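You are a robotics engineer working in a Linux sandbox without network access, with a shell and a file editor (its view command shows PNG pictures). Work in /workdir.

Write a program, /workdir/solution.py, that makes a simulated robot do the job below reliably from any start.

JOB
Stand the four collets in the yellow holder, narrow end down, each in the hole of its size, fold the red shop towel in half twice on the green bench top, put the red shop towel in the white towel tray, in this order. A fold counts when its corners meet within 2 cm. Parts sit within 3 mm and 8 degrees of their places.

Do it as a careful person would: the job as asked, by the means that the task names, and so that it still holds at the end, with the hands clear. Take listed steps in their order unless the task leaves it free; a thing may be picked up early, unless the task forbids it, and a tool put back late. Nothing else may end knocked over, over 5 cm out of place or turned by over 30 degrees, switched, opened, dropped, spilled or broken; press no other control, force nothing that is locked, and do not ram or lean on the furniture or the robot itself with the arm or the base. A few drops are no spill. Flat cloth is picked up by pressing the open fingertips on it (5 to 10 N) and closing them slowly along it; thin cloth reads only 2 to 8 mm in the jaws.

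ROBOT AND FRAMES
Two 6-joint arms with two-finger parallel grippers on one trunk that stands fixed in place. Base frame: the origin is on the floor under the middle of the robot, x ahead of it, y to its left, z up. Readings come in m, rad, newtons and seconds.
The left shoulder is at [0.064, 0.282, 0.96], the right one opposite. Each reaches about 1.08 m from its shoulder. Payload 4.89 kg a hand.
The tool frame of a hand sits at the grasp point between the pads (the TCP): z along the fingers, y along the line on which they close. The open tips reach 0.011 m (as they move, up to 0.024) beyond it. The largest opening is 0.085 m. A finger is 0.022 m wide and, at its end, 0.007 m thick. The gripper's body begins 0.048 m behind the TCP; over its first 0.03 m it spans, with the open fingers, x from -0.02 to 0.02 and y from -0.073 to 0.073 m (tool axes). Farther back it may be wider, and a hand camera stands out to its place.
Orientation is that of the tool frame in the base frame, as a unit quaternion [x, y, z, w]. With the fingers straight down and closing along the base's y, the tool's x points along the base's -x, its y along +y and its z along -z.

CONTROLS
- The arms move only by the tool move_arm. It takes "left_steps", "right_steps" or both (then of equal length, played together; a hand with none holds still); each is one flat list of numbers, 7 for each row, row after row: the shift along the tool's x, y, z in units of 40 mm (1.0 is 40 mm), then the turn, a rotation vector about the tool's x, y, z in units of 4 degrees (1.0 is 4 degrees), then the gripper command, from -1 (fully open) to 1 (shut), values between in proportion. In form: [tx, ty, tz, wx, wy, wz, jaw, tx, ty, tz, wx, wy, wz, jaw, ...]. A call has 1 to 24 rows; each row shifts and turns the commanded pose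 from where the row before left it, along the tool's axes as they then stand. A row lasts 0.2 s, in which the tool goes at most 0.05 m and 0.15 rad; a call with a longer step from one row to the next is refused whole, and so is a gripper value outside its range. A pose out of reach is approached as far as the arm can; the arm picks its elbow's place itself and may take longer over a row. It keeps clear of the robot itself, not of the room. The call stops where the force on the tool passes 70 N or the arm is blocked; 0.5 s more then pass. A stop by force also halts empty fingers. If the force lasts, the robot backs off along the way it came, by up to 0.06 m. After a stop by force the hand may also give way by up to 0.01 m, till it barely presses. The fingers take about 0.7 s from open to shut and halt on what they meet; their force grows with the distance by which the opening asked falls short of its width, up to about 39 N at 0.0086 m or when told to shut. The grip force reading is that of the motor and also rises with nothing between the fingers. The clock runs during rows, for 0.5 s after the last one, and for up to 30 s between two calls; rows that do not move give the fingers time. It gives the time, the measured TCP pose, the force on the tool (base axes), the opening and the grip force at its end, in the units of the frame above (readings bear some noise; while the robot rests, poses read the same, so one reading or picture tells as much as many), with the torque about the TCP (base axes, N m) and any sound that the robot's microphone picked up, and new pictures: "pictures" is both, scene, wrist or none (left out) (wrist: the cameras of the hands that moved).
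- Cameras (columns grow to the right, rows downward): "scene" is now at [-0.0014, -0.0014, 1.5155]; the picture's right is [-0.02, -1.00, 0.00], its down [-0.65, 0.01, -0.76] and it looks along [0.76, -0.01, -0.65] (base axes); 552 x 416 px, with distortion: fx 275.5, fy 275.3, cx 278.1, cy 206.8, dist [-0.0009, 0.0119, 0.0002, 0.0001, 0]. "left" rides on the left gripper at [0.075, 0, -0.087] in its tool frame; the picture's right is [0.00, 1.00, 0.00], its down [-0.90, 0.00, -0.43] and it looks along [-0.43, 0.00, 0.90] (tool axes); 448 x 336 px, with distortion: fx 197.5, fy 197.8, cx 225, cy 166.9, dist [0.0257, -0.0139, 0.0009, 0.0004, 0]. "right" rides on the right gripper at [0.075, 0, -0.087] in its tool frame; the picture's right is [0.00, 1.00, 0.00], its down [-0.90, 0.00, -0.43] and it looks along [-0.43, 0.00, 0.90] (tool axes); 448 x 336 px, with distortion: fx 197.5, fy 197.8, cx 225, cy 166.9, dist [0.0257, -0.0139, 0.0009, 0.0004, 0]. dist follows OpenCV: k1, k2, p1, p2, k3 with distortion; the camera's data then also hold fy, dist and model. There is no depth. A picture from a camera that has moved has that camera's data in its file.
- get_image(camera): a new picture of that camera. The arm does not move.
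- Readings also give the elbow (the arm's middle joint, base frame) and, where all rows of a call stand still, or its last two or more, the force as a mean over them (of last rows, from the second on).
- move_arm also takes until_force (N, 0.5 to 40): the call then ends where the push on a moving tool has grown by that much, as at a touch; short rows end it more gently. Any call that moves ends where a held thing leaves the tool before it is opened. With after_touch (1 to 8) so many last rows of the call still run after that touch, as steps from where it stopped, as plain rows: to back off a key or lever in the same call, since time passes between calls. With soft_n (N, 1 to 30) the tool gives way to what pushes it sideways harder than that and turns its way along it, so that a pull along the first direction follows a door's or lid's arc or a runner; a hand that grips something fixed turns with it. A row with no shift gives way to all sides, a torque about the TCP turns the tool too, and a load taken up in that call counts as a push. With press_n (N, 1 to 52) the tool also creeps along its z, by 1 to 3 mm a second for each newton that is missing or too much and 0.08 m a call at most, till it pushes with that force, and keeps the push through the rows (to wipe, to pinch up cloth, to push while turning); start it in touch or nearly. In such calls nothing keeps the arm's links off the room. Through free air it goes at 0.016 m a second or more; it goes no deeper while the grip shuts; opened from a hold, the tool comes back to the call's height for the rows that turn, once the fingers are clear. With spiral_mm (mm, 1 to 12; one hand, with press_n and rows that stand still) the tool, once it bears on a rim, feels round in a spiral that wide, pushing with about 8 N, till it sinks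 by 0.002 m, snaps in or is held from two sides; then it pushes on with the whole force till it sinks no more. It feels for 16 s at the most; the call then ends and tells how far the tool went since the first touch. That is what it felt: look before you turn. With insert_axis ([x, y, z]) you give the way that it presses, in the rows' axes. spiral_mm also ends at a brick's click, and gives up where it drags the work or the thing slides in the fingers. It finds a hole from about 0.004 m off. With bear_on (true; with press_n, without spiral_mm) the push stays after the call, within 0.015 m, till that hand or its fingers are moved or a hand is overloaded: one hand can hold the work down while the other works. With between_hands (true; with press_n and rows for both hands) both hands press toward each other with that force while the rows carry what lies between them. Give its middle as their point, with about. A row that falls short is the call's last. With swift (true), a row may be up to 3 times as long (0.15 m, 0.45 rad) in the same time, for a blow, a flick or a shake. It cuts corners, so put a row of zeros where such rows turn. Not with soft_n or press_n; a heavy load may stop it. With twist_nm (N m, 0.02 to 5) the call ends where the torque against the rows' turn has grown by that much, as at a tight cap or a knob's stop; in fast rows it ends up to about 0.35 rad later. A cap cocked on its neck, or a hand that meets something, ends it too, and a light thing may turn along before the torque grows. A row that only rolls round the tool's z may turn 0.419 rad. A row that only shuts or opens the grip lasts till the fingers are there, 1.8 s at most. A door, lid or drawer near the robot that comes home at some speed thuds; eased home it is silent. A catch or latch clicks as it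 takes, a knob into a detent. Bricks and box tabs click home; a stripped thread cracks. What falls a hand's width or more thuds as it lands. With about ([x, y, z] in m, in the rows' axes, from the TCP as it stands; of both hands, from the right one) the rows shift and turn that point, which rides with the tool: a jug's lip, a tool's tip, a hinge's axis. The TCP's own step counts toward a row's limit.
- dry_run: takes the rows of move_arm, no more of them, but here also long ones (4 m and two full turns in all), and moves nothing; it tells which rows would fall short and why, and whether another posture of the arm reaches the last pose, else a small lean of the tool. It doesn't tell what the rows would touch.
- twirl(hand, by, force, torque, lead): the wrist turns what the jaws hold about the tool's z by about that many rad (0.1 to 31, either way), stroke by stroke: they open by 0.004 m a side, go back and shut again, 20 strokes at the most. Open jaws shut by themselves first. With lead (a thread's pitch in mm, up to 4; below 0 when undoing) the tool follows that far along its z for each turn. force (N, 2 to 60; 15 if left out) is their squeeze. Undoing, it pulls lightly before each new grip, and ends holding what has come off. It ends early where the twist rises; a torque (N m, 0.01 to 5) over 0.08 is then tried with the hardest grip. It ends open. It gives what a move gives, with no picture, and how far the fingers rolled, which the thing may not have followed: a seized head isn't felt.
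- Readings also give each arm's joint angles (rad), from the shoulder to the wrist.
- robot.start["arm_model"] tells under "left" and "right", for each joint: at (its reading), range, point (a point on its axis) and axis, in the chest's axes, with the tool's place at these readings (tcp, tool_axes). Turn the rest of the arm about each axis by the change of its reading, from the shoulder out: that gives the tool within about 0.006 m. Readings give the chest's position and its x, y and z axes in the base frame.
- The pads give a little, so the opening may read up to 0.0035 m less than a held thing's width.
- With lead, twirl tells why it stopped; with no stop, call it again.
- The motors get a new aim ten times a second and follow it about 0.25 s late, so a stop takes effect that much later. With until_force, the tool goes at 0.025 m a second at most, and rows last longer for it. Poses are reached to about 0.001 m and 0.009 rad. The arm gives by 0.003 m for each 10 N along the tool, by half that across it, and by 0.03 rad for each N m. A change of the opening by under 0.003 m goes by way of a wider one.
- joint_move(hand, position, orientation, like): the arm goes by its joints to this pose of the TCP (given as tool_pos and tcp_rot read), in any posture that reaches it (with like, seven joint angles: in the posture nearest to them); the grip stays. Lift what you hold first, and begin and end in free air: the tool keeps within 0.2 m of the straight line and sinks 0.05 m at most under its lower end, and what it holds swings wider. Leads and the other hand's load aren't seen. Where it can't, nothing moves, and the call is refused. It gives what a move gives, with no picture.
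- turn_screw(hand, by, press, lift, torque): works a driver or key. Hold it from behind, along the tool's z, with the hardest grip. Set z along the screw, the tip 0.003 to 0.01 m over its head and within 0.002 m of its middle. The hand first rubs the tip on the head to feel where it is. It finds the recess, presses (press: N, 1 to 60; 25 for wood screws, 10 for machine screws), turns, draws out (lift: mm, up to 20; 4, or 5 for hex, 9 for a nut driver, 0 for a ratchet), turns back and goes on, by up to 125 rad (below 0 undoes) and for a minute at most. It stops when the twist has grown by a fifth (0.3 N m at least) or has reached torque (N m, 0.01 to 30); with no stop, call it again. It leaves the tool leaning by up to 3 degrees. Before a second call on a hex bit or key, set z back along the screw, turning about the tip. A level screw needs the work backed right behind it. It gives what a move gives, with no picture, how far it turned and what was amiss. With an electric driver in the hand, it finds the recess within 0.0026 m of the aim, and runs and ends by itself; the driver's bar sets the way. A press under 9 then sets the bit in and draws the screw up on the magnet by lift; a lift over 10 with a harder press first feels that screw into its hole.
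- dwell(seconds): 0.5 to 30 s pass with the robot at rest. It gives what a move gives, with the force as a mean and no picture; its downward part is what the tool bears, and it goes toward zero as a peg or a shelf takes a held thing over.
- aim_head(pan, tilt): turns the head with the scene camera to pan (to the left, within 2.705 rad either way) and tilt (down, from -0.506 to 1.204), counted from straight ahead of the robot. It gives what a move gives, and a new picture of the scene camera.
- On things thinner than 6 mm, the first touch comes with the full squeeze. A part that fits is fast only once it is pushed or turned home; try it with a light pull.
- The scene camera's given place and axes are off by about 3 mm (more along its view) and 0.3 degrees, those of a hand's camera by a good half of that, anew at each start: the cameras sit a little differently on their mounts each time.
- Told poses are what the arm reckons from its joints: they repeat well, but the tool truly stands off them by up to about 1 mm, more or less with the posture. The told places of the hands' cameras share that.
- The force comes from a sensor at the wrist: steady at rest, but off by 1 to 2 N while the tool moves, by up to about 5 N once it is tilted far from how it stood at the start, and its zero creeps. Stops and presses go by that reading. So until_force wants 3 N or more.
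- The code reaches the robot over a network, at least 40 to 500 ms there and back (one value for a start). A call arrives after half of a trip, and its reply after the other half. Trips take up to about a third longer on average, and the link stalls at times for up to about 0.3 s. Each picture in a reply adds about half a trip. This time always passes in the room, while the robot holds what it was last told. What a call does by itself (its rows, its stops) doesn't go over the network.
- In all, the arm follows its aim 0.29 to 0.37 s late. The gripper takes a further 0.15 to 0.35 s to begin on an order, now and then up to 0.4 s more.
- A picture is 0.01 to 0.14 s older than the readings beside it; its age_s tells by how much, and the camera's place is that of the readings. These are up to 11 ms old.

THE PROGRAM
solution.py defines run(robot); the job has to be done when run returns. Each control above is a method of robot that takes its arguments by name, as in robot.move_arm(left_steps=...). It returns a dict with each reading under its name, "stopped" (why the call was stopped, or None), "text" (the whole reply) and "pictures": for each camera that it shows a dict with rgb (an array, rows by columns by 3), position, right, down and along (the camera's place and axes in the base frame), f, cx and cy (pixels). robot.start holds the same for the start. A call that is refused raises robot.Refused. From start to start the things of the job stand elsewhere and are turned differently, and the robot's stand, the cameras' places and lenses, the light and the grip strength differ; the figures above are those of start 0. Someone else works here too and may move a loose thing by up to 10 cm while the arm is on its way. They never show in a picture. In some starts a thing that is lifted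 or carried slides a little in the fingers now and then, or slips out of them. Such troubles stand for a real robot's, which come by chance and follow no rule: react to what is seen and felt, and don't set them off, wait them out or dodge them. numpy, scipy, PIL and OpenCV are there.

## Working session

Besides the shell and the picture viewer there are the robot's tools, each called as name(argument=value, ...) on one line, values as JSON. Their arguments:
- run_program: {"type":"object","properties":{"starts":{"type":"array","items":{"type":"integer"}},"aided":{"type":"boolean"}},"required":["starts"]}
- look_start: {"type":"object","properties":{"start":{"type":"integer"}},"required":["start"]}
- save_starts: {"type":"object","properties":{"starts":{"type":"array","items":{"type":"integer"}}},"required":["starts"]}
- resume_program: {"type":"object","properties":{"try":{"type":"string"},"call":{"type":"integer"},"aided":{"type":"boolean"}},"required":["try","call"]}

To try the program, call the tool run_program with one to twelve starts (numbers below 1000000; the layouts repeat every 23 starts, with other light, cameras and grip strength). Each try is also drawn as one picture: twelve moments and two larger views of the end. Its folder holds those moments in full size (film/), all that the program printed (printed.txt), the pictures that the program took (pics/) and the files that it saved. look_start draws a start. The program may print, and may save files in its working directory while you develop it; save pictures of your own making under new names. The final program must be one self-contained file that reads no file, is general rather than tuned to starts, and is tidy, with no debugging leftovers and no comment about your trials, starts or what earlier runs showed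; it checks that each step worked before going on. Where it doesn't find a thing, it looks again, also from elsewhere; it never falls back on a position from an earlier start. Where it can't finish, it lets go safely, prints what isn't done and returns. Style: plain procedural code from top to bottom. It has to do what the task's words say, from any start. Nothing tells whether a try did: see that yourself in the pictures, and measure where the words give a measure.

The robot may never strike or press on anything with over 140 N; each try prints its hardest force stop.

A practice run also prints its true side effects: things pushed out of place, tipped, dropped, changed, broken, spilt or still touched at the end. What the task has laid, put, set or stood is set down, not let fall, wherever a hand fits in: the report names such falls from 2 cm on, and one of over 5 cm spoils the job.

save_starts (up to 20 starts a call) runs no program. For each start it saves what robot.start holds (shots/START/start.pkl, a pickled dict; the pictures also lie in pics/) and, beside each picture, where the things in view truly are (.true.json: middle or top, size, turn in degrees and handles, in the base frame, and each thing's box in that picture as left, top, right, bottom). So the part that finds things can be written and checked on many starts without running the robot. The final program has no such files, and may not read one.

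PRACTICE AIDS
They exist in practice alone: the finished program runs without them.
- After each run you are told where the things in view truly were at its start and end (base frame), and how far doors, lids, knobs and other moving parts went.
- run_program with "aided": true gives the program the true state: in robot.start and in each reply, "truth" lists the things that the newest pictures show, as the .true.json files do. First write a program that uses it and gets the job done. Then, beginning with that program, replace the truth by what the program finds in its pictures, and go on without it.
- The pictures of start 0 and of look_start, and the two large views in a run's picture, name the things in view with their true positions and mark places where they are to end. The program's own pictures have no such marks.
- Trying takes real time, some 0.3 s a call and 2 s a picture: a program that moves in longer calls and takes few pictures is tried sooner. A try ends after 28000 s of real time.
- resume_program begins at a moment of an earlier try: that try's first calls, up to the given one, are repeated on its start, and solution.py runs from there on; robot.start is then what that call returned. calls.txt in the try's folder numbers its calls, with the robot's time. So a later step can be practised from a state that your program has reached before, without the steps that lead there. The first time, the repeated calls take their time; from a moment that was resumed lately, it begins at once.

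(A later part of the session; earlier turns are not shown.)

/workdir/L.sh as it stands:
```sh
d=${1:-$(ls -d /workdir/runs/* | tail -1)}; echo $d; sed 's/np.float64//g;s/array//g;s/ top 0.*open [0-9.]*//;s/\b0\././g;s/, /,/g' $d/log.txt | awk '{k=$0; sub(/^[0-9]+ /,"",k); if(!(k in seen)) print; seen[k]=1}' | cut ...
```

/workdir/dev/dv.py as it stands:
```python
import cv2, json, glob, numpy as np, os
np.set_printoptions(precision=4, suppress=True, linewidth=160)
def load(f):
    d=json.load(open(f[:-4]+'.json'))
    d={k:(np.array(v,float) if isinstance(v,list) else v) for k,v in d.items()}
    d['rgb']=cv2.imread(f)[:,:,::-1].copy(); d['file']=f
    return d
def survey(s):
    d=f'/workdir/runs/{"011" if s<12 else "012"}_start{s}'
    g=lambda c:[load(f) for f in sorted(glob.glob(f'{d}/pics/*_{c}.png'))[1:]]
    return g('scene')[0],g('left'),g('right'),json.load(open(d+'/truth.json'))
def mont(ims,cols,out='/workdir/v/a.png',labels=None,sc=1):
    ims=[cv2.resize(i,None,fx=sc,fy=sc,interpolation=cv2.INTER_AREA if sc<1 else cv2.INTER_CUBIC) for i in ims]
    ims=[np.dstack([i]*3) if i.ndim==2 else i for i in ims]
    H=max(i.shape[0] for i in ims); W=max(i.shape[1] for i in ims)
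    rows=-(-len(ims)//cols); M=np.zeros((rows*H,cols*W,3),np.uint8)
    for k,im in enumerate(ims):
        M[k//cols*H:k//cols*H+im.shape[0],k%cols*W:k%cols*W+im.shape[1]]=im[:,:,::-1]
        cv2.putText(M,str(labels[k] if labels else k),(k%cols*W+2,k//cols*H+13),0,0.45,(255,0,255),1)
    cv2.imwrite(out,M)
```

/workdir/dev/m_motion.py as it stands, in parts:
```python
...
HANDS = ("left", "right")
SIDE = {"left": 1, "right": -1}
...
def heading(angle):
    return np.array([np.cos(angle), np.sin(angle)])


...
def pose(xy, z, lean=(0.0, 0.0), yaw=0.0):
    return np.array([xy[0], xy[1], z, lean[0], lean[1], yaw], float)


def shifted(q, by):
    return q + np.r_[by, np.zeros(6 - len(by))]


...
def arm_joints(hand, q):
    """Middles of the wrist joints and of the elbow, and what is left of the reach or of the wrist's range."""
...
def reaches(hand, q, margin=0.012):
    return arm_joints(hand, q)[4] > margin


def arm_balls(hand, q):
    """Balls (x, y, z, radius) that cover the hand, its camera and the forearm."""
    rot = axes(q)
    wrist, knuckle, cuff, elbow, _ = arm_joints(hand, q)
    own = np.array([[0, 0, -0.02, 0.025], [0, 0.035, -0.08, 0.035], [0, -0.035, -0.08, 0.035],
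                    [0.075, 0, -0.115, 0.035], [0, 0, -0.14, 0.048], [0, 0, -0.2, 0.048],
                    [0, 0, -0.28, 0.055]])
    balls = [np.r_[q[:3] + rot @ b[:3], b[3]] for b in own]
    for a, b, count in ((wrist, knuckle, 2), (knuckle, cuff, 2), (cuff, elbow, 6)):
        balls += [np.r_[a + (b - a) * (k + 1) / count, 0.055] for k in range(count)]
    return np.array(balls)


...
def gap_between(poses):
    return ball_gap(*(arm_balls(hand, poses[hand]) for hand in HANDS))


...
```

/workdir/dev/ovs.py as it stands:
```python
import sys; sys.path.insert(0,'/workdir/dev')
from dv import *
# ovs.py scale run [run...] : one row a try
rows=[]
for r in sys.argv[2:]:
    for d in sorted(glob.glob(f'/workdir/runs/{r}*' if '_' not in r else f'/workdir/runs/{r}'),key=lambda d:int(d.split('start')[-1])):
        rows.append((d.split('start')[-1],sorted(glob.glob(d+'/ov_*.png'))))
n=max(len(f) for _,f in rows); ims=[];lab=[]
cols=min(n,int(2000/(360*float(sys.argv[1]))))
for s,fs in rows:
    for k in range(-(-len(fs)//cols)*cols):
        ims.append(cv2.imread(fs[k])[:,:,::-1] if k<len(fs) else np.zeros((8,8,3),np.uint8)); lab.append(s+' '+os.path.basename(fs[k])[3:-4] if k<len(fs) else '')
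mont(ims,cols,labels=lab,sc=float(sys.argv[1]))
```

run_program(starts=[17,9,20,11], aided=true)

```text
start 17: the program ran to its end; ended at 615 s after 210 calls; force stops 0; side effects: none; picture: runs/032_start17/film.png
truly, at the start (base frame, m): large collet middle [0.753, 0.214, 0.763], turned 171.0 degrees; medium collet middle [0.768, 0.426, 0.76], turned 85.0 degrees; small collet middle [0.858, 0.199, 0.757], turned 27.0 degrees; tiny collet middle [0.953, 0.193, 0.756], turned -96.0 degrees; red shop towel middle [0.836, -0.11, 0.758], its own corners [[0.812, -0.151, 0.741], [0.906, -0.213, 0.776], [0.931, -0.112, 0.741], [0.747, 0.008, 0.741]], 30% lying open; green bench top top [0.97, -0.15, 0.74], turned -90.0 degrees; white towel tray top [0.771, -0.506, 0.744], turned -90.0 degrees
truly, at the end (base frame, m): large collet middle [0.753, 0.214, 0.763], turned 171.0 degrees; medium collet middle [0.768, 0.426, 0.76], turned 85.0 degrees; small collet middle [0.858, 0.199, 0.757], turned 27.0 degrees; tiny collet middle [0.953, 0.193, 0.756], turned -96.0 degrees; red shop towel middle [0.877, -0.123, 0.745], its own corners [[0.655, -0.199, 0.743], [0.743, -0.038, 0.771], [1.055, -0.116, 0.773], [0.879, -0.197, 0.741]], 43% lying open; green bench top top [0.97, -0.15, 0.74], turned -90.0 degrees; white towel tray top [0.771, -0.506, 0.744], turned -90.0 degrees

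start 9: the program ran to its end; ended at 222 s after 111 calls; force stops 0; side effects: none; picture: runs/032_start9/film.png
truly, at the start (base frame, m): large collet middle [0.827, 0.424, 0.763], turned 132.0 degrees; medium collet middle [0.733, 0.582, 0.76], turned -113.0 degrees; small collet middle [0.661, 0.385, 0.757], turned 69.0 degrees; tiny collet middle [0.981, 0.372, 0.756], turned 125.0 degrees; red shop towel middle [0.878, 0.044, 0.757], its own corners [[0.86, -0.007, 0.741], [0.94, -0.068, 0.753], [0.976, 0.08, 0.741], [0.827, 0.178, 0.741]], 33% lying open; green bench top top [0.97, 0.05, 0.74], turned -90.0 degrees; white towel tray top [0.851, -0.362, 0.744], turned -84.0 degrees
truly, at the end (base frame, m): large collet middle [0.827, 0.424, 0.763], turned 132.0 degrees; medium collet middle [0.733, 0.582, 0.76], turned -113.0 degrees; tiny collet middle [0.981, 0.372, 0.756], turned 125.0 degrees; red shop towel middle [0.733, 0.004, 0.741], its own corners [[0.59, 0.101, 0.732], [0.88, 0.108, 0.742], [0.877, 0.103, 0.741], [0.595, 0.096, 0.721]], 51% lying open; green bench top top [0.97, 0.05, 0.74], turned -90.0 degrees; white towel tray middle [0.851, -0.362, 0.755], turned -84.0 degrees

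start 20: the program ran to its end; ended at 369 s after 163 calls; force stops 0; side effects: none; picture: runs/032_start20/film.png
truly, at the start (base frame, m): large collet middle [0.794, 0.436, 0.763], turned 134.0 degrees; medium collet middle [0.756, 0.316, 0.76], turned 79.0 degrees; small collet middle [0.894, 0.323, 0.757], turned -140.0 degrees; tiny collet middle [0.693, 0.493, 0.756], turned -129.0 degrees; red shop towel middle [0.88, 0.026, 0.756], its own corners [[0.865, -0.017, 0.741], [0.968, -0.067, 0.776], [0.996, 0.022, 0.741], [0.806, 0.141, 0.741]], 31% lying open; green bench top top [0.97, -0.05, 0.74], turned -90.0 degrees; white towel tray top [0.909, -0.337, 0.744], turned -113.0 degrees
truly, at the end (base frame, m): large collet middle [0.794, 0.436, 0.763], turned 134.0 degrees; small collet middle [0.894, 0.323, 0.757], turned -140.0 degrees; tiny collet middle [0.693, 0.493, 0.756], turned -129.0 degrees; red shop towel middle [0.729, 0.022, 0.74], its own corners [[0.589, 0.12, 0.722], [0.872, 0.124, 0.742], [0.875, 0.12, 0.741], [0.6, 0.116, 0.717]], 51% lying open; green bench top top [0.97, -0.05, 0.74], turned -90.0 degrees; white towel tray top [0.909, -0.337, 0.744], turned -113.0 degrees; white towel tray middle [0.909, -0.337, 0.755], turned -113.0 degrees

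start 11: the program ran to its end; ended at 270 s after 134 calls; force stops 0; side effects: shop towel is still touched; picture: runs/032_start11/film.png
truly, at the start (base frame, m): large collet middle [0.909, 0.33, 0.763], turned 59.0 degrees; medium collet middle [0.836, 0.376, 0.76], turned 121.0 degrees; small collet middle [0.801, 0.317, 0.757], turned 170.0 degrees; tiny collet middle [0.668, 0.4, 0.756], turned -8.0 degrees; red shop towel middle [0.848, -0.044, 0.757], its own corners [[0.829, -0.102, 0.741], [0.929, -0.153, 0.776], [0.929, -0.051, 0.741], [0.777, 0.004, 0.744]], 29% lying open; green bench top top [0.97, -0.05, 0.74], turned -90.0 degrees; white towel tray top [0.918, -0.455, 0.744], turned -66.0 degrees
truly, at the end (base frame, m): large collet middle [0.909, 0.33, 0.763], turned 59.0 degrees; medium collet middle [0.836, 0.376, 0.76], turned 121.0 degrees; red shop towel middle [0.733, 0.001, 0.742], its own corners [[0.584, 0.097, 0.736], [0.874, 0.106, 0.745], [0.873, 0.104, 0.741], [0.587, 0.083, 0.721]], 50% lying open; green bench top top [0.97, -0.05, 0.74], turned -90.0 degrees; white towel tray top [0.918, -0.455, 0.744], turned -66.0 degrees
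```

```bash
cd /workdir; sh L.sh runs/032_start9 170; python3 dev/ovs.py 0.55 032
```

```text
runs/032_start9
14 touch [ .734  .226  .74   .001 -.004 -1.574] [-1.1  .   1.1]
28 tray [[ .852 -.362] [.146 .121] [ .852 -.362] [.146 .12 ]]
30 lane .0 .6100 .7406
35 VIEW 01 call 17 area .32 [227. 220.] 860,-7,1 940,-68,13 976,80,1 827,178,1 d 188 153 101 178 145 271
54 pinch left [.826 .157 .739 .    .    .528] .7410 .0024
84 VIEW 02 call 34 area .78 [354. 291.] 840,-228,1 680,14,1 960,139,3 1042,-1,16 d 304 307 290 163 386 363
100 slide [-.117  .107] -.5786 .025 [.0013 .0009]
105 VIEW 03 call 43 area .83 [367. 288.] 644,-143,1 643,143,1 949,121,3 964,-73,17 d 328 307 286 195 403 387
118 slide [-.062  .001] .0023 .025 [.0015 .0008]
134    T jaws 585,-141,4 584,145,4 891,121,3 904,-72,17 d 327 308 286 194 403 387
136 gripped [[.605 .127 .744 1.425] .002 [ .605 -.126  .745  1.43 ] .0016]
141    T fold 539,-141,62 540,143,62 556,137,-351 571,-131,-350 d 413 413 284 268 498 496
146    T fold 981,-140,98 981,145,100 633,147,1 631,-144,1 d 363 362 285 291 461 465
150    T fold 802,-140,187 802,144,188 634,147,1 631,-144,1 d 253 251 284 291 381 384
150  tip [.645 .141] [.636 .149] 1.0184
150  tip [ .645 -.141] [ .633 -.144] .9883
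150    T target 802,-140,187 802,144,188 634,147,1 631,-144,1 d 253 251 284 291 381 384
156    T down 657,-137,31 660,146,32 633,147,1 631,-145,1 d 40 41 283 292 287 294
167    T free 629,-141,1 627,150,2 633,147,1 631,-146,1 d 5 7 291 293 288 296
169 VIEW 04 call 79 area .52 [297. 210.] 629,-141,1 627,150,2 633,147,1 631,-146,1 d 5 7 291 293 288 296
182 slide [ .069 -.001] -.9 .025 [.0019 .0018]
185 VIEW 05 call 88 area .52 [300. 209.] 623,-12,1 849,174,2 850,168,1 621,-17,1 d 5 6 293 294 290 297
197 slide [-.04   .091] -.6671 .025 [.0035 .0032]
200 VIEW 06 call 97 area .51 [302. 211.] 644,101,1 931,115,2 928,110,1 638,96,1 d 8 6 287 290 284 294
211 slide [-.059 -.   ] .0078 .025 [.0034 .0031]
215   !! stopped in row 14 left hand: the arm was blocked arm near the other arm [.092 .092] [[ .579  .085  .827  1.378 -.012 -1.573] [ .58  -.084  .827  1.383  .003  1.5
217   !! stopped in row 6 left hand: the arm was blocked arm near the other arm; [.049 .048] [[ .597  .084  .781  1.412 -.01  -1.575] [ .597 -.083  .78   1.417  .003  1.5
218   !! stopped in row 6 left hand: the arm was blocked arm near the other arm; [.001 .001] [[ .602  .084  .769  1.43  -.01  -1.575] [ .603 -.084  .768  1.426  .002  1.5
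219   !! stopped in row 2 left hand: the arm was blocked arm near the other arm; [.024 .022] [[ .602  .084  .769  1.43  -.01  -1.575] [ .603 -.084  .768  1.428  .002  1.5
220   !! stopped in row 2 left hand: the arm was blocked arm near the other arm; [.025 .023] [[ .602  .084  .769  1.43  -.01  -1.575] [ .603 -.084  .768  1.427  .003  1.5
220    T jaws 590,101,-8 880,108,2 877,103,1 595,96,-19 d 13 6 290 283 287 286
222 gripped [[.602 .084 .769 1.43 ] .0 [ .603 -.084  .768  1.428] .0]
222 STUCK missed
```

View /workdir/v/a.png

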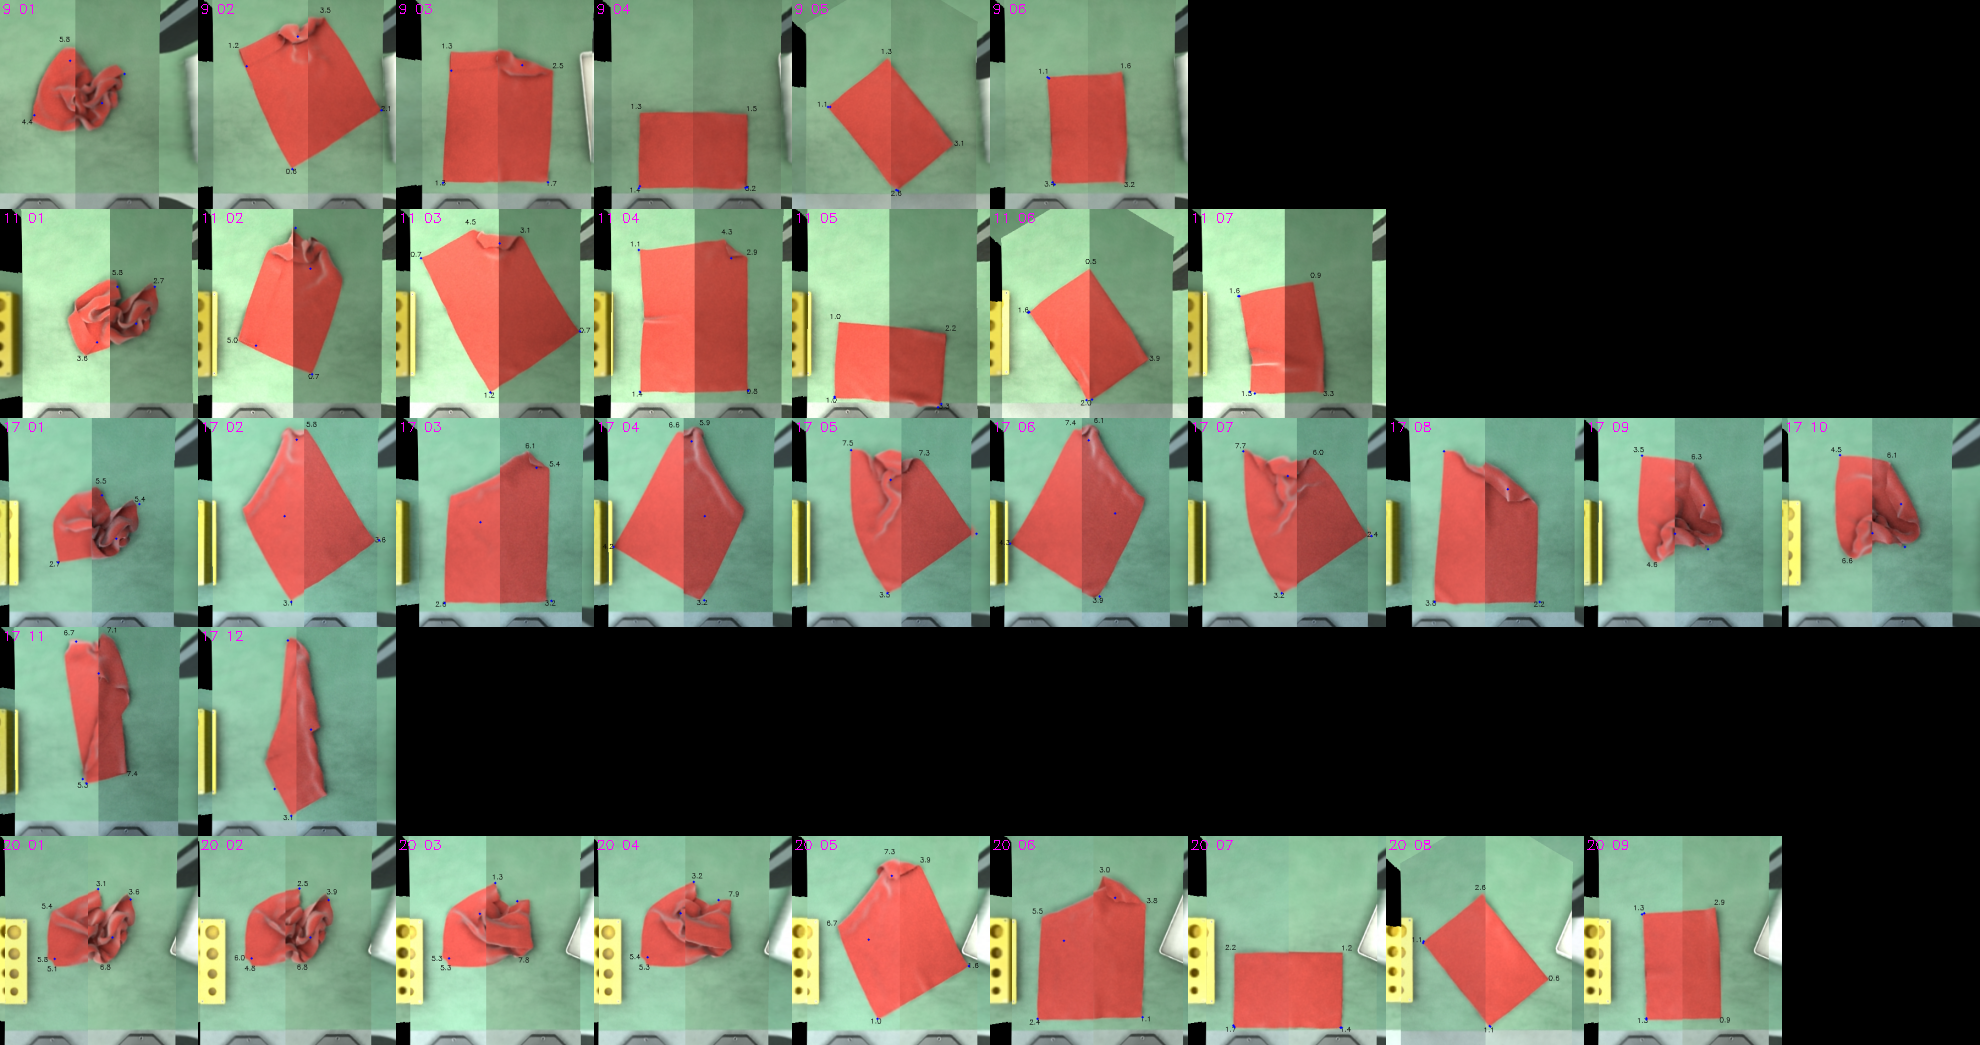

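```bash
cd /workdir; sh L.sh runs/032_start17 150; sh L.sh runs/032_start20 150 | grep -v "T fold"; sh L.sh runs/032_start11 150 | tail -24; grep -h '!!' runs/032_start9/log.txt | head -2
```

```text
runs/032_start17
17 touch [ .686  .046  .74  -.004  .001 -1.574] [-.2  .1  1.1]
32 tray [[ .75 -.49] [.165 .133] [ .752 -.52 ] [.166 .131]]
34 lane -.1045 .6100 .7403
38 VIEW 01 call 17 area .27 [235. 190.] 812,-151,1 906,-213,36 931,-112,1 747,8,1 d 172 110 118 220 125 274
63 pinch right [ .776 -.011  .738  .     .     .952] .7400 .0024
89 VIEW 02 call 33 area .78 [403. 285.] 807,-327,1 640,-88,1 873,-70,1 1082,-103,19 d 355 234 292 212 265 443
107 slide [-.08   .095] -.6016 .025 [.0014 .0015]
112 VIEW 03 call 42 area .82 [411. 281.] 642,-257,1 636,34,1 857,-63,1 1005,-217,20 d 366 241 291 214 290 447
142 pinch right [.662 .01  .738 .    .    .791] .7402 .0027
168 VIEW 04 call 58 area .78 [407. 283.] 874,-136,1 1078,-100,17 789,114,1 644,-134,1 d 230 360 208 287 264 436
193 pinch left [ .679 -.117  .738  .    -.    -1.334] .7397 .0024
220 VIEW 05 call 74 area .70 [380. 294.] 826,-337,1 664,-93,3 1053,6,6 973,-103,25 d 277 401 293 137 411 310
244   wait [.0027 5.4]
246   wait [.0027 5.6]
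248   wait [.0027 5.7]
251   wait [.0027 5.1]
252   wait [.0027 5.5]
255 pinch right [ .699 -.099  .738  .     .     1.298] .7403 .0027
281 VIEW 06 call 98 area .80 [406. 284.] 881,-175,1 1081,-103,16 799,112,1 654,-132,11 d 231 355 213 284 298 428
301 pinch left [ .685 -.118  .738  .    -.    -1.347] .7398 .002
328 VIEW 07 call 114 area .69 [381. 285.] 820,-333,1 663,-89,4 1050,16,12 983,-106,15 d 280 401 290 139 418 321
345 slide [-.098  .099] -.5777 .025 [.0011 .0013]
351 VIEW 08 call 123 area .82 [416. 279.] 639,-253,1 639,34,4 1050,9,4 947,-165,2 d 320 412 287 202 487 367
375 pinch left [ .663 -.218  .738  .    -.    -.813] .7399 .0016
380   !! stopped in row 11 left hand: the held thing left the tool; the commanded  [.234] [[ .81  -.103  1.025  .211 -.12  -1.568]] gap .404
387 VIEW 09 call 136 area .41 [283. 224.] 784,-172,1 825,-81,1 1039,9,1 904,-161,2 d 121 232 100 217 313 112
427 pinch left [ 1.012 -.013  .746  .478 -.578  2.261] .7476 .0
440 VIEW 10 call 149 area .41 [275. 226.] 789,-169,1 827,-80,1 1040,8,1 906,-158,2 d 118 230 97 213 307 111
471 pinch right [ .995 -.107  .744  .286  .41   .961] .7440 .0027
498 VIEW 11 call 165 area .45 [389. 163.] 727,-59,20 714,-69,1 1102,-41,1 1014,-103,9 d 291 389 25 108 376 302
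520   wait [.002 11.8]
522   wait [.002 11.4]
527   wait [.002 12.0]
529   wait [.002 11.1]
531 pinch right [ .744 -.086  .738  .     .     .972] .7411 .002
558 VIEW 12 call 189 area .40 [477. 159.] 1104,-79,15 862,-142,1 626,-88,3 700,-43,1 d 406 242 250 87 478 190
582   wait [.0024 8.1]
583   wait [.0024 7.8]
584   wait [.0024 7.9]
586   wait [.0024 8.5]
587   wait [.0024 7.7]
593 pinch right [ .661 -.095  .738  .     .     1.258] .7404 .0024
runs/032_start20
15 touch [ .697  .128  .74  -.004  .001 -1.572] [.  .6 .7]
31 tray [[ .909 -.338] [.146 .119] [ .909 -.333] [.146 .119]]
35 lane .0182 .609 .7406
38 VIEW 01 call 17 area .30 [238. 205.] 865,-17,1 968,-67,36 996,22,1 806,141,1 d 169 100 120 224 137 266
58 pinch right [.964 .037 .745 .312 .542 1.048] .7482 .0
66 VIEW 02 call 28 area .31 [247. 200.] 865,-17,1 967,-67,36 998,13,1 808,143,1 d 170 93 119 230 136 266
88   wait [.0011 9.0]
90   wait [.0011 9.7]
92   wait [.0011 8.8]
95   wait [.0011 9.8]
96   wait [.0011 9.3]
99 pinch right [ .941 -.052  .743  .181  .329  1.069] .7463 .0011
103   !! stopped in row 8 right hand: the held thing left the tool; the commanded  [.301] [[.865 .007 .986 .189 .117 1.487]] gap .510
110 VIEW 03 call 49 area .35 [250. 219.] 964,-41,1 929,61,42 1013,19,1 808,145,1 d 243 102 115 241 77 153
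138 pinch right [ .979  .033  .746  .305  .685 -1.989] .7497 .0
151 VIEW 04 call 62 area .35 [250. 226.] 966,-50,1 931,53,41 1016,17,1 810,144,1 d 249 101 116 242 84 157
175   wait [.0023 7.3]
176   wait [.0023 7.2]
179   wait [.0023 7.8]
180   wait [.0023 7.4]
182   wait [.0023 7.6]
183   wait [.0023 7.5]
184   wait [.0023 7.7]
185 pinch left [ .818  .128  .739 -.    -.    -2.107] .7408 .0023
212 VIEW 05 call 86 area .77 [375. 288.] 787,-192,1 643,56,1 859,81,1 1032,18,6 d 323 217 287 184 282 391
230 slide [-.071  .085] -.5190 .025 [.0013 .0007]
236 VIEW 06 call 95 area .80 [394. 289.] 647,-127,1 642,160,1 855,88,1 972,-52,5 d 334 225 287 182 299 392
251 slide [-.06   .002] -.0278 .025 [.0014 .0008]
268    T jaws 585,-124,2 590,163,1 842,103,1 915,-63,3 d 336 259 287 181 343 396
271 gripped [[.604 .146 .744 1.391] .0019 [ .603 -.11   .744  1.445] .0019]
286  tip [.644 .16 ] [.619 .164] .6473
286  tip [ .644 -.123] [ .616 -.129] 1.4018
286    T target 800,-123,186 800,162,180 619,164,1 618,-131,1 d 260 255 285 295 386 389
294    T down 639,-125,26 642,162,20 626,166,1 620,-131,1 d 32 25 287 297 292 294
300    T free 618,-127,3 620,163,2 625,166,1 618,-130,1 d 4 6 290 296 293 293
303 VIEW 07 call 131 area .52 [299. 208.] 618,-127,3 620,163,2 625,166,1 618,-130,1 d 4 6 290 296 293 293
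317 slide [.079 .002] -.9 .025 [.0021 .0014]
321 VIEW 08 call 140 area .51 [300. 208.] 623,7,3 849,189,2 854,187,1 621,5,1 d 3 5 290 296 293 293
334 slide [-.041  .091] -.6691 .025 [.0040 .0027]
338 VIEW 09 call 149 area .51 [300. 209.] 644,120,2 928,131,2 931,126,1 641,119,1 d 3 6 284 290 287 287
352 slide [-.06  .  ] -.0059 .025 [.0039 .0029]
357   !! None [.064 .071] [[ .574  .107  .8    1.449 -.006 -1.576] [ .574 -.07   .806  1.453  .006  1.573]] gap .069
358   !! None [.062 .08] [[ .581  .107  .788  1.449 -.006 -1.576] [ .575 -.07   .806  1.453  .006  1.573]] gap .070
364   !! stopped in row 4 left hand: the arm was blocked arm near the other arm; [.02 .02] [[ .6    .107  .766  1.455  .005 -1.559] [ .601 -.069  .765
366   !! None [.015 .018] [[ .602  .106  .759  1.455  .005 -1.559] [ .601 -.07   .763  1.444  .001  1.576]] gap .065
366    T jaws 589,120,-18 872,124,2 875,120,1 600,116,-23 d 13 5 284 276 287 273
369 gripped [[.602 .106 .759 1.455] .0 [ .601 -.07   .763  1.444] .0]
369 STUCK missed
184   wait [.002 42.7 .002 13.2]
185 gripped [[.604 .129 .744 1.426] .002 [ .604 -.135  .744  1.407] .002]
190    T fold 540,-149,53 540,141,60 552,137,-356 570,-136,-350 d 404 416 290 274 499 496
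195    T fold 985,-149,91 983,141,98 624,150,1 623,-140,1 d 373 372 290 290 477 467
199    T fold 800,-149,179 801,141,186 624,150,1 623,-140,1 d 251 256 290 290 390 381
199  tip [.645 .143] [.626 .15 ] .3267
199  tip [ .645 -.149] [ .623 -.14 ] 1.6176
199    T target 800,-150,179 801,141,186 624,150,1 623,-140,1 d 251 256 291 290 391 381
207    T down 647,-142,18 649,149,27 630,152,1 611,-138,1 d 40 32 291 291 295 291
213    T free 600,-130,-3 626,152,6 629,153,1 610,-138,1 d 13 6 283 292 285 290
215 VIEW 05 call 102 area .51 [301. 210.] 600,-130,-3 626,152,6 629,153,1 610,-138,1 d 13 6 283 292 285 290
228 slide [ .082 -.006] -.9 .025 [.0021 .0020]
232 VIEW 06 call 111 area .51 [303. 207.] 620,5,1 859,165,6 860,162,1 622,-9,1 d 14 6 288 293 287 294
243 slide [-.031  .079] -.5856 .025 [.0041 .0032]
247 VIEW 07 call 120 area .49 [302. 211.] 643,100,1 904,131,6 903,129,1 638,86,1 d 15 5 263 268 262 270
258 slide [-.059  .001] -.0026 .025 [.0039 .0028]
262   !! stopped in row 14 left hand: the arm was blocked arm near the other arm [.092 .092] [[ .578  .084  .827  1.392 -.014 -1.571] [ .578 -.09   .8
264   !! None [.046 .043] [[ .596  .083  .778  1.425 -.011 -1.58 ] [ .597 -.089  .775  1.425 -.003  1.571]] gap .064
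265   !! None [.011 .004] [[ .597  .083  .777  1.425 -.011 -1.58 ] [ .599 -.089  .771  1.422 -.002  1.571]] gap .065
266   !! None [.031 .022] [[ .596  .083  .777  1.423 -.011 -1.58 ] [ .601 -.09   .768  1.453  .     1.569]] gap .067
268   !! None [.034 .022] [[ .596  .083  .777  1.423 -.011 -1.58 ] [ .603 -.09   .766  1.453  .     1.569]] gap .067
268    T jaws 585,98,-6 874,106,5 873,104,1 588,83,-20 d 21 5 289 287 288 288
270 gripped [[.596 .083 .777 1.423] .0 [ .603 -.09   .766  1.453] .0]
270 STUCK missed
215   !! stopped in row 14 left hand: the arm was blocked arm near the other arm [0.092 0.092] [[ 0.579  0.085  0.827  1.378 -0.012 -1.573] [ 0.58  -0.084  0.827  1.383  0.003  1.571]] gap 0.061
217   !! stopped in row 6 left hand: the arm was blocked arm near the other arm; [0.049 0.048] [[ 0.597  0.084  0.781  1.412 -0.01  -1.575] [ 0.597 -0.083  0.78   1.417  0.003  1.571]] gap 0.060
```

View /workdir/runs/032_start9/film.png

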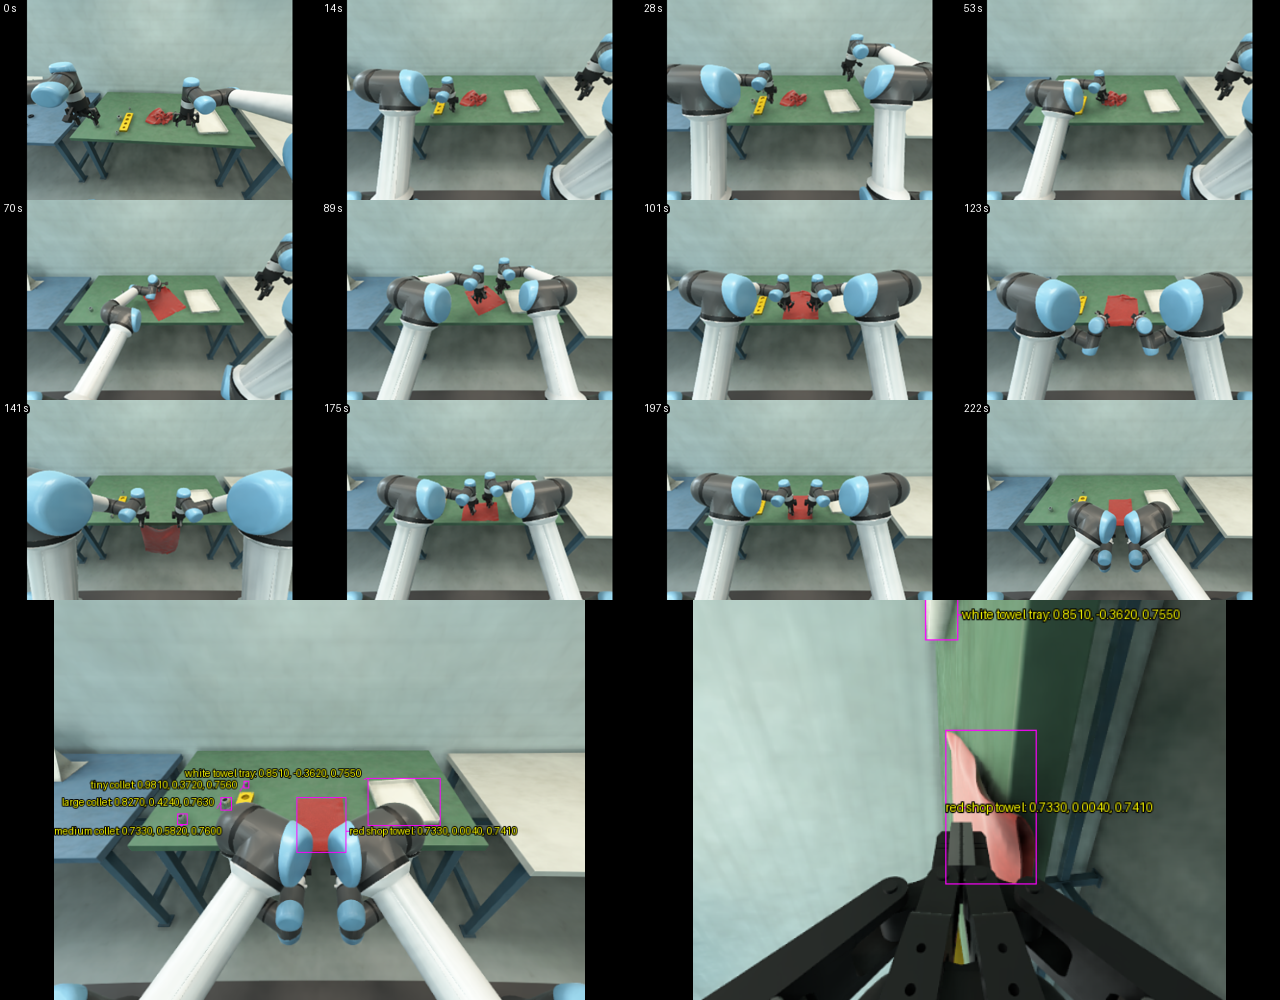

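```bash
cd /workdir; cat > /tmp/k.py <<'E'
exec(open('dev/m_motion.py').read())
np.set_printoptions(precision=3,suppress=True)
for L,R in (([.579,.085,.827,1.378,-.012,-1.573],[.58,-.084,.827,1.383,.003,1.571]),([.602,.084,.769,1.43,-.01,-1.575],[.603,-.084,.768,1.426,.002,1.57]),([.574,.107,.8,1.449,0,-1.576],[.574,-.07,.806,1.453,0,1.573]),([.565,.127,.735,1.43,0,-1.57],[.565,-.127,.735,1.43,0,1.57]),([.565,.087,.735,1.39,-.34,-1.81],[.565,-.087,.735,1.39,.34,1.81])):
    a,b=arm_joints("left",np.array(L)),arm_joints("right",np.array(R))
    print([np.linalg.norm(x-y).round(3) for x,y in zip(a[:4],b[:4])],a[3],a[2],a[4])
E
python3 /tmp/k.py; grep -n "" runs/032_start9/calls.txt | tail -8 | cut -c1-200; grep -h wait runs/032_start17/log.txt | head -3
```

```text
[np.float64(0.172), np.float64(0.197), np.float64(0.42), np.float64(0.43)] [0.366 0.216 1.172] [0.373 0.211 0.781] 0.05973545357003145
[np.float64(0.17), np.float64(0.188), np.float64(0.415), np.float64(0.411)] [0.4   0.206 1.1  ] [0.396 0.208 0.708] 0.04074054335002
[np.float64(0.177), np.float64(0.193), np.float64(0.415), np.float64(0.403)] [0.393 0.213 1.124] [0.369 0.228 0.733] 0.023628256959948947
[np.float64(0.254), np.float64(0.27), np.float64(0.503), np.float64(0.429)] [0.419 0.214 1.059] [0.354 0.251 0.674] 0.0039934463167054625
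[np.float64(0.299), np.float64(0.312), np.float64(0.553), np.float64(0.477)] [0.432 0.239 1.056] [0.355 0.276 0.673] -0.005937602668823328
104:104 215.1 s move_arm
105:105 216.7 s move_arm
106:106 218.3 s move_arm
107:107 219.1 s move_arm
108:108 220.0 s move_arm
109:109 220.1 s get_image
110:110 220.2 s get_image
111:111 221.9 s move_arm
244   wait [0.0027 5.4]
246   wait [0.0027 5.6]
247   wait [0.0027 5.6]
```

```bash
cd /workdir; python3 - <<'E'
s=open('dev/m_motion.py').read()
s=s.replace('''"""Balls (x, y, z, radius) that cover the hand, its camera and the forearm."""''','''"""Balls (x, y, z, radius) that cover the hand, its camera, the forearm and the elbow."""''')
s=s.replace('''for k in range(count)]
    return np.array(balls)''','''for k in range(count)]
    return np.array(balls + [np.r_[elbow + knuckle - cuff, 0.1]])''')
open('dev/m_motion.py','w').write(s)
E
cat > /tmp/k.py <<'E'
exec(open('dev/m_motion.py').read())
np.set_printoptions(precision=3,suppress=True)
for L,R in (([.579,.085,.827,1.378,-.012,-1.573],[.58,-.084,.827,1.383,.003,1.571]),([.602,.084,.769,1.43,-.01,-1.575],[.603,-.084,.768,1.426,.002,1.57]),([.574,.107,.8,1.449,0,-1.576],[.574,-.07,.806,1.453,0,1.573]),([.565,.127,.735,1.43,0,-1.57],[.565,-.127,.735,1.43,0,1.57])):
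    print(gap_between({"left":np.array(L),"right":np.array(R)}))
for lane in (-0.11,0,0.06):
  for half in (0.13,0.087):
    for splay in (0,0.1,0.2,0.3,0.4):
        P={}
        for h in HANDS:
            for lean in np.arange(1.45,0.9,-0.02):
                q=pose((0.604,lane+SIDE[h]*half),0.741,lean*heading(-SIDE[h]*splay),-SIDE[h]*(np.pi/2+splay))
                if reaches(h,shifted(q,[-0.03,0,-0.01]),0.005): break
            P[h]=q
        print(lane,half,splay,[np.linalg.norm(q[3:5]).round(2).item() for q in P.values()],[round(float(gap_between({h:shifted(q,d) for h,q in P.items()})),3) for d in ([-0.03,0,-0.006],[0.005,0,-0.006],[-0.035,0,0.087])])
E
python3 /tmp/k.py
```

```text
0.007419651932314891
-0.01531317697968912
-0.017008390188876676
-0.003754462296516159
-0.11 0.13 0 [1.45, 1.21] [0.111, 0.12, 0.127]
-0.11 0.13 0.1 [1.45, 1.17] [0.149, 0.157, 0.162]
-0.11 0.13 0.2 [1.45, 1.15] [0.19, 0.196, 0.199]
-0.11 0.13 0.3 [1.45, 1.15] [0.221, 0.221, 0.221]
-0.11 0.13 0.4 [1.45, 1.17] [0.225, 0.225, 0.225]
-0.11 0.087 0 [1.45, 1.27] [0.053, 0.064, 0.069]
-0.11 0.087 0.1 [1.45, 1.23] [0.086, 0.097, 0.103]
-0.11 0.087 0.2 [1.45, 1.21] [0.122, 0.131, 0.132]
-0.11 0.087 0.3 [1.45, 1.19] [0.135, 0.135, 0.135]
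-0.11 0.087 0.4 [1.45, 1.19] [0.139, 0.139, 0.139]
0 0.13 0 [1.43, 1.43] [0.008, 0.035, 0.04]
0 0.13 0.1 [1.37, 1.37] [0.055, 0.081, 0.086]
0 0.13 0.2 [1.31, 1.31] [0.109, 0.133, 0.138]
0 0.13 0.3 [1.29, 1.29] [0.164, 0.184, 0.187]
0 0.13 0.4 [1.27, 1.27] [0.222, 0.225, 0.225]
0 0.087 0 [1.45, 1.45] [-0.048, -0.022, -0.012]
0 0.087 0.1 [1.45, 1.45] [-0.015, 0.012, 0.017]
0 0.087 0.2 [1.41, 1.41] [0.028, 0.054, 0.059]
0 0.087 0.3 [1.35, 1.35] [0.078, 0.103, 0.108]
0 0.087 0.4 [1.33, 1.33] [0.13, 0.139, 0.139]
0.06 0.13 0 [1.29, 1.45] [0.047, 0.067, 0.074]
0.06 0.13 0.1 [1.25, 1.45] [0.088, 0.108, 0.112]
0.06 0.13 0.2 [1.21, 1.43] [0.135, 0.153, 0.156]
0.06 0.13 0.3 [1.19, 1.39] [0.186, 0.201, 0.204]
0.06 0.13 0.4 [1.19, 1.37] [0.225, 0.225, 0.225]
0.06 0.087 0 [1.39, 1.45] [-0.012, 0.008, 0.017]
0.06 0.087 0.1 [1.33, 1.45] [0.022, 0.043, 0.051]
0.06 0.087 0.2 [1.29, 1.45] [0.061, 0.082, 0.088]
0.06 0.087 0.3 [1.25, 1.45] [0.105, 0.125, 0.128]
0.06 0.087 0.4 [1.25, 1.45] [0.139, 0.139, 0.139]
```

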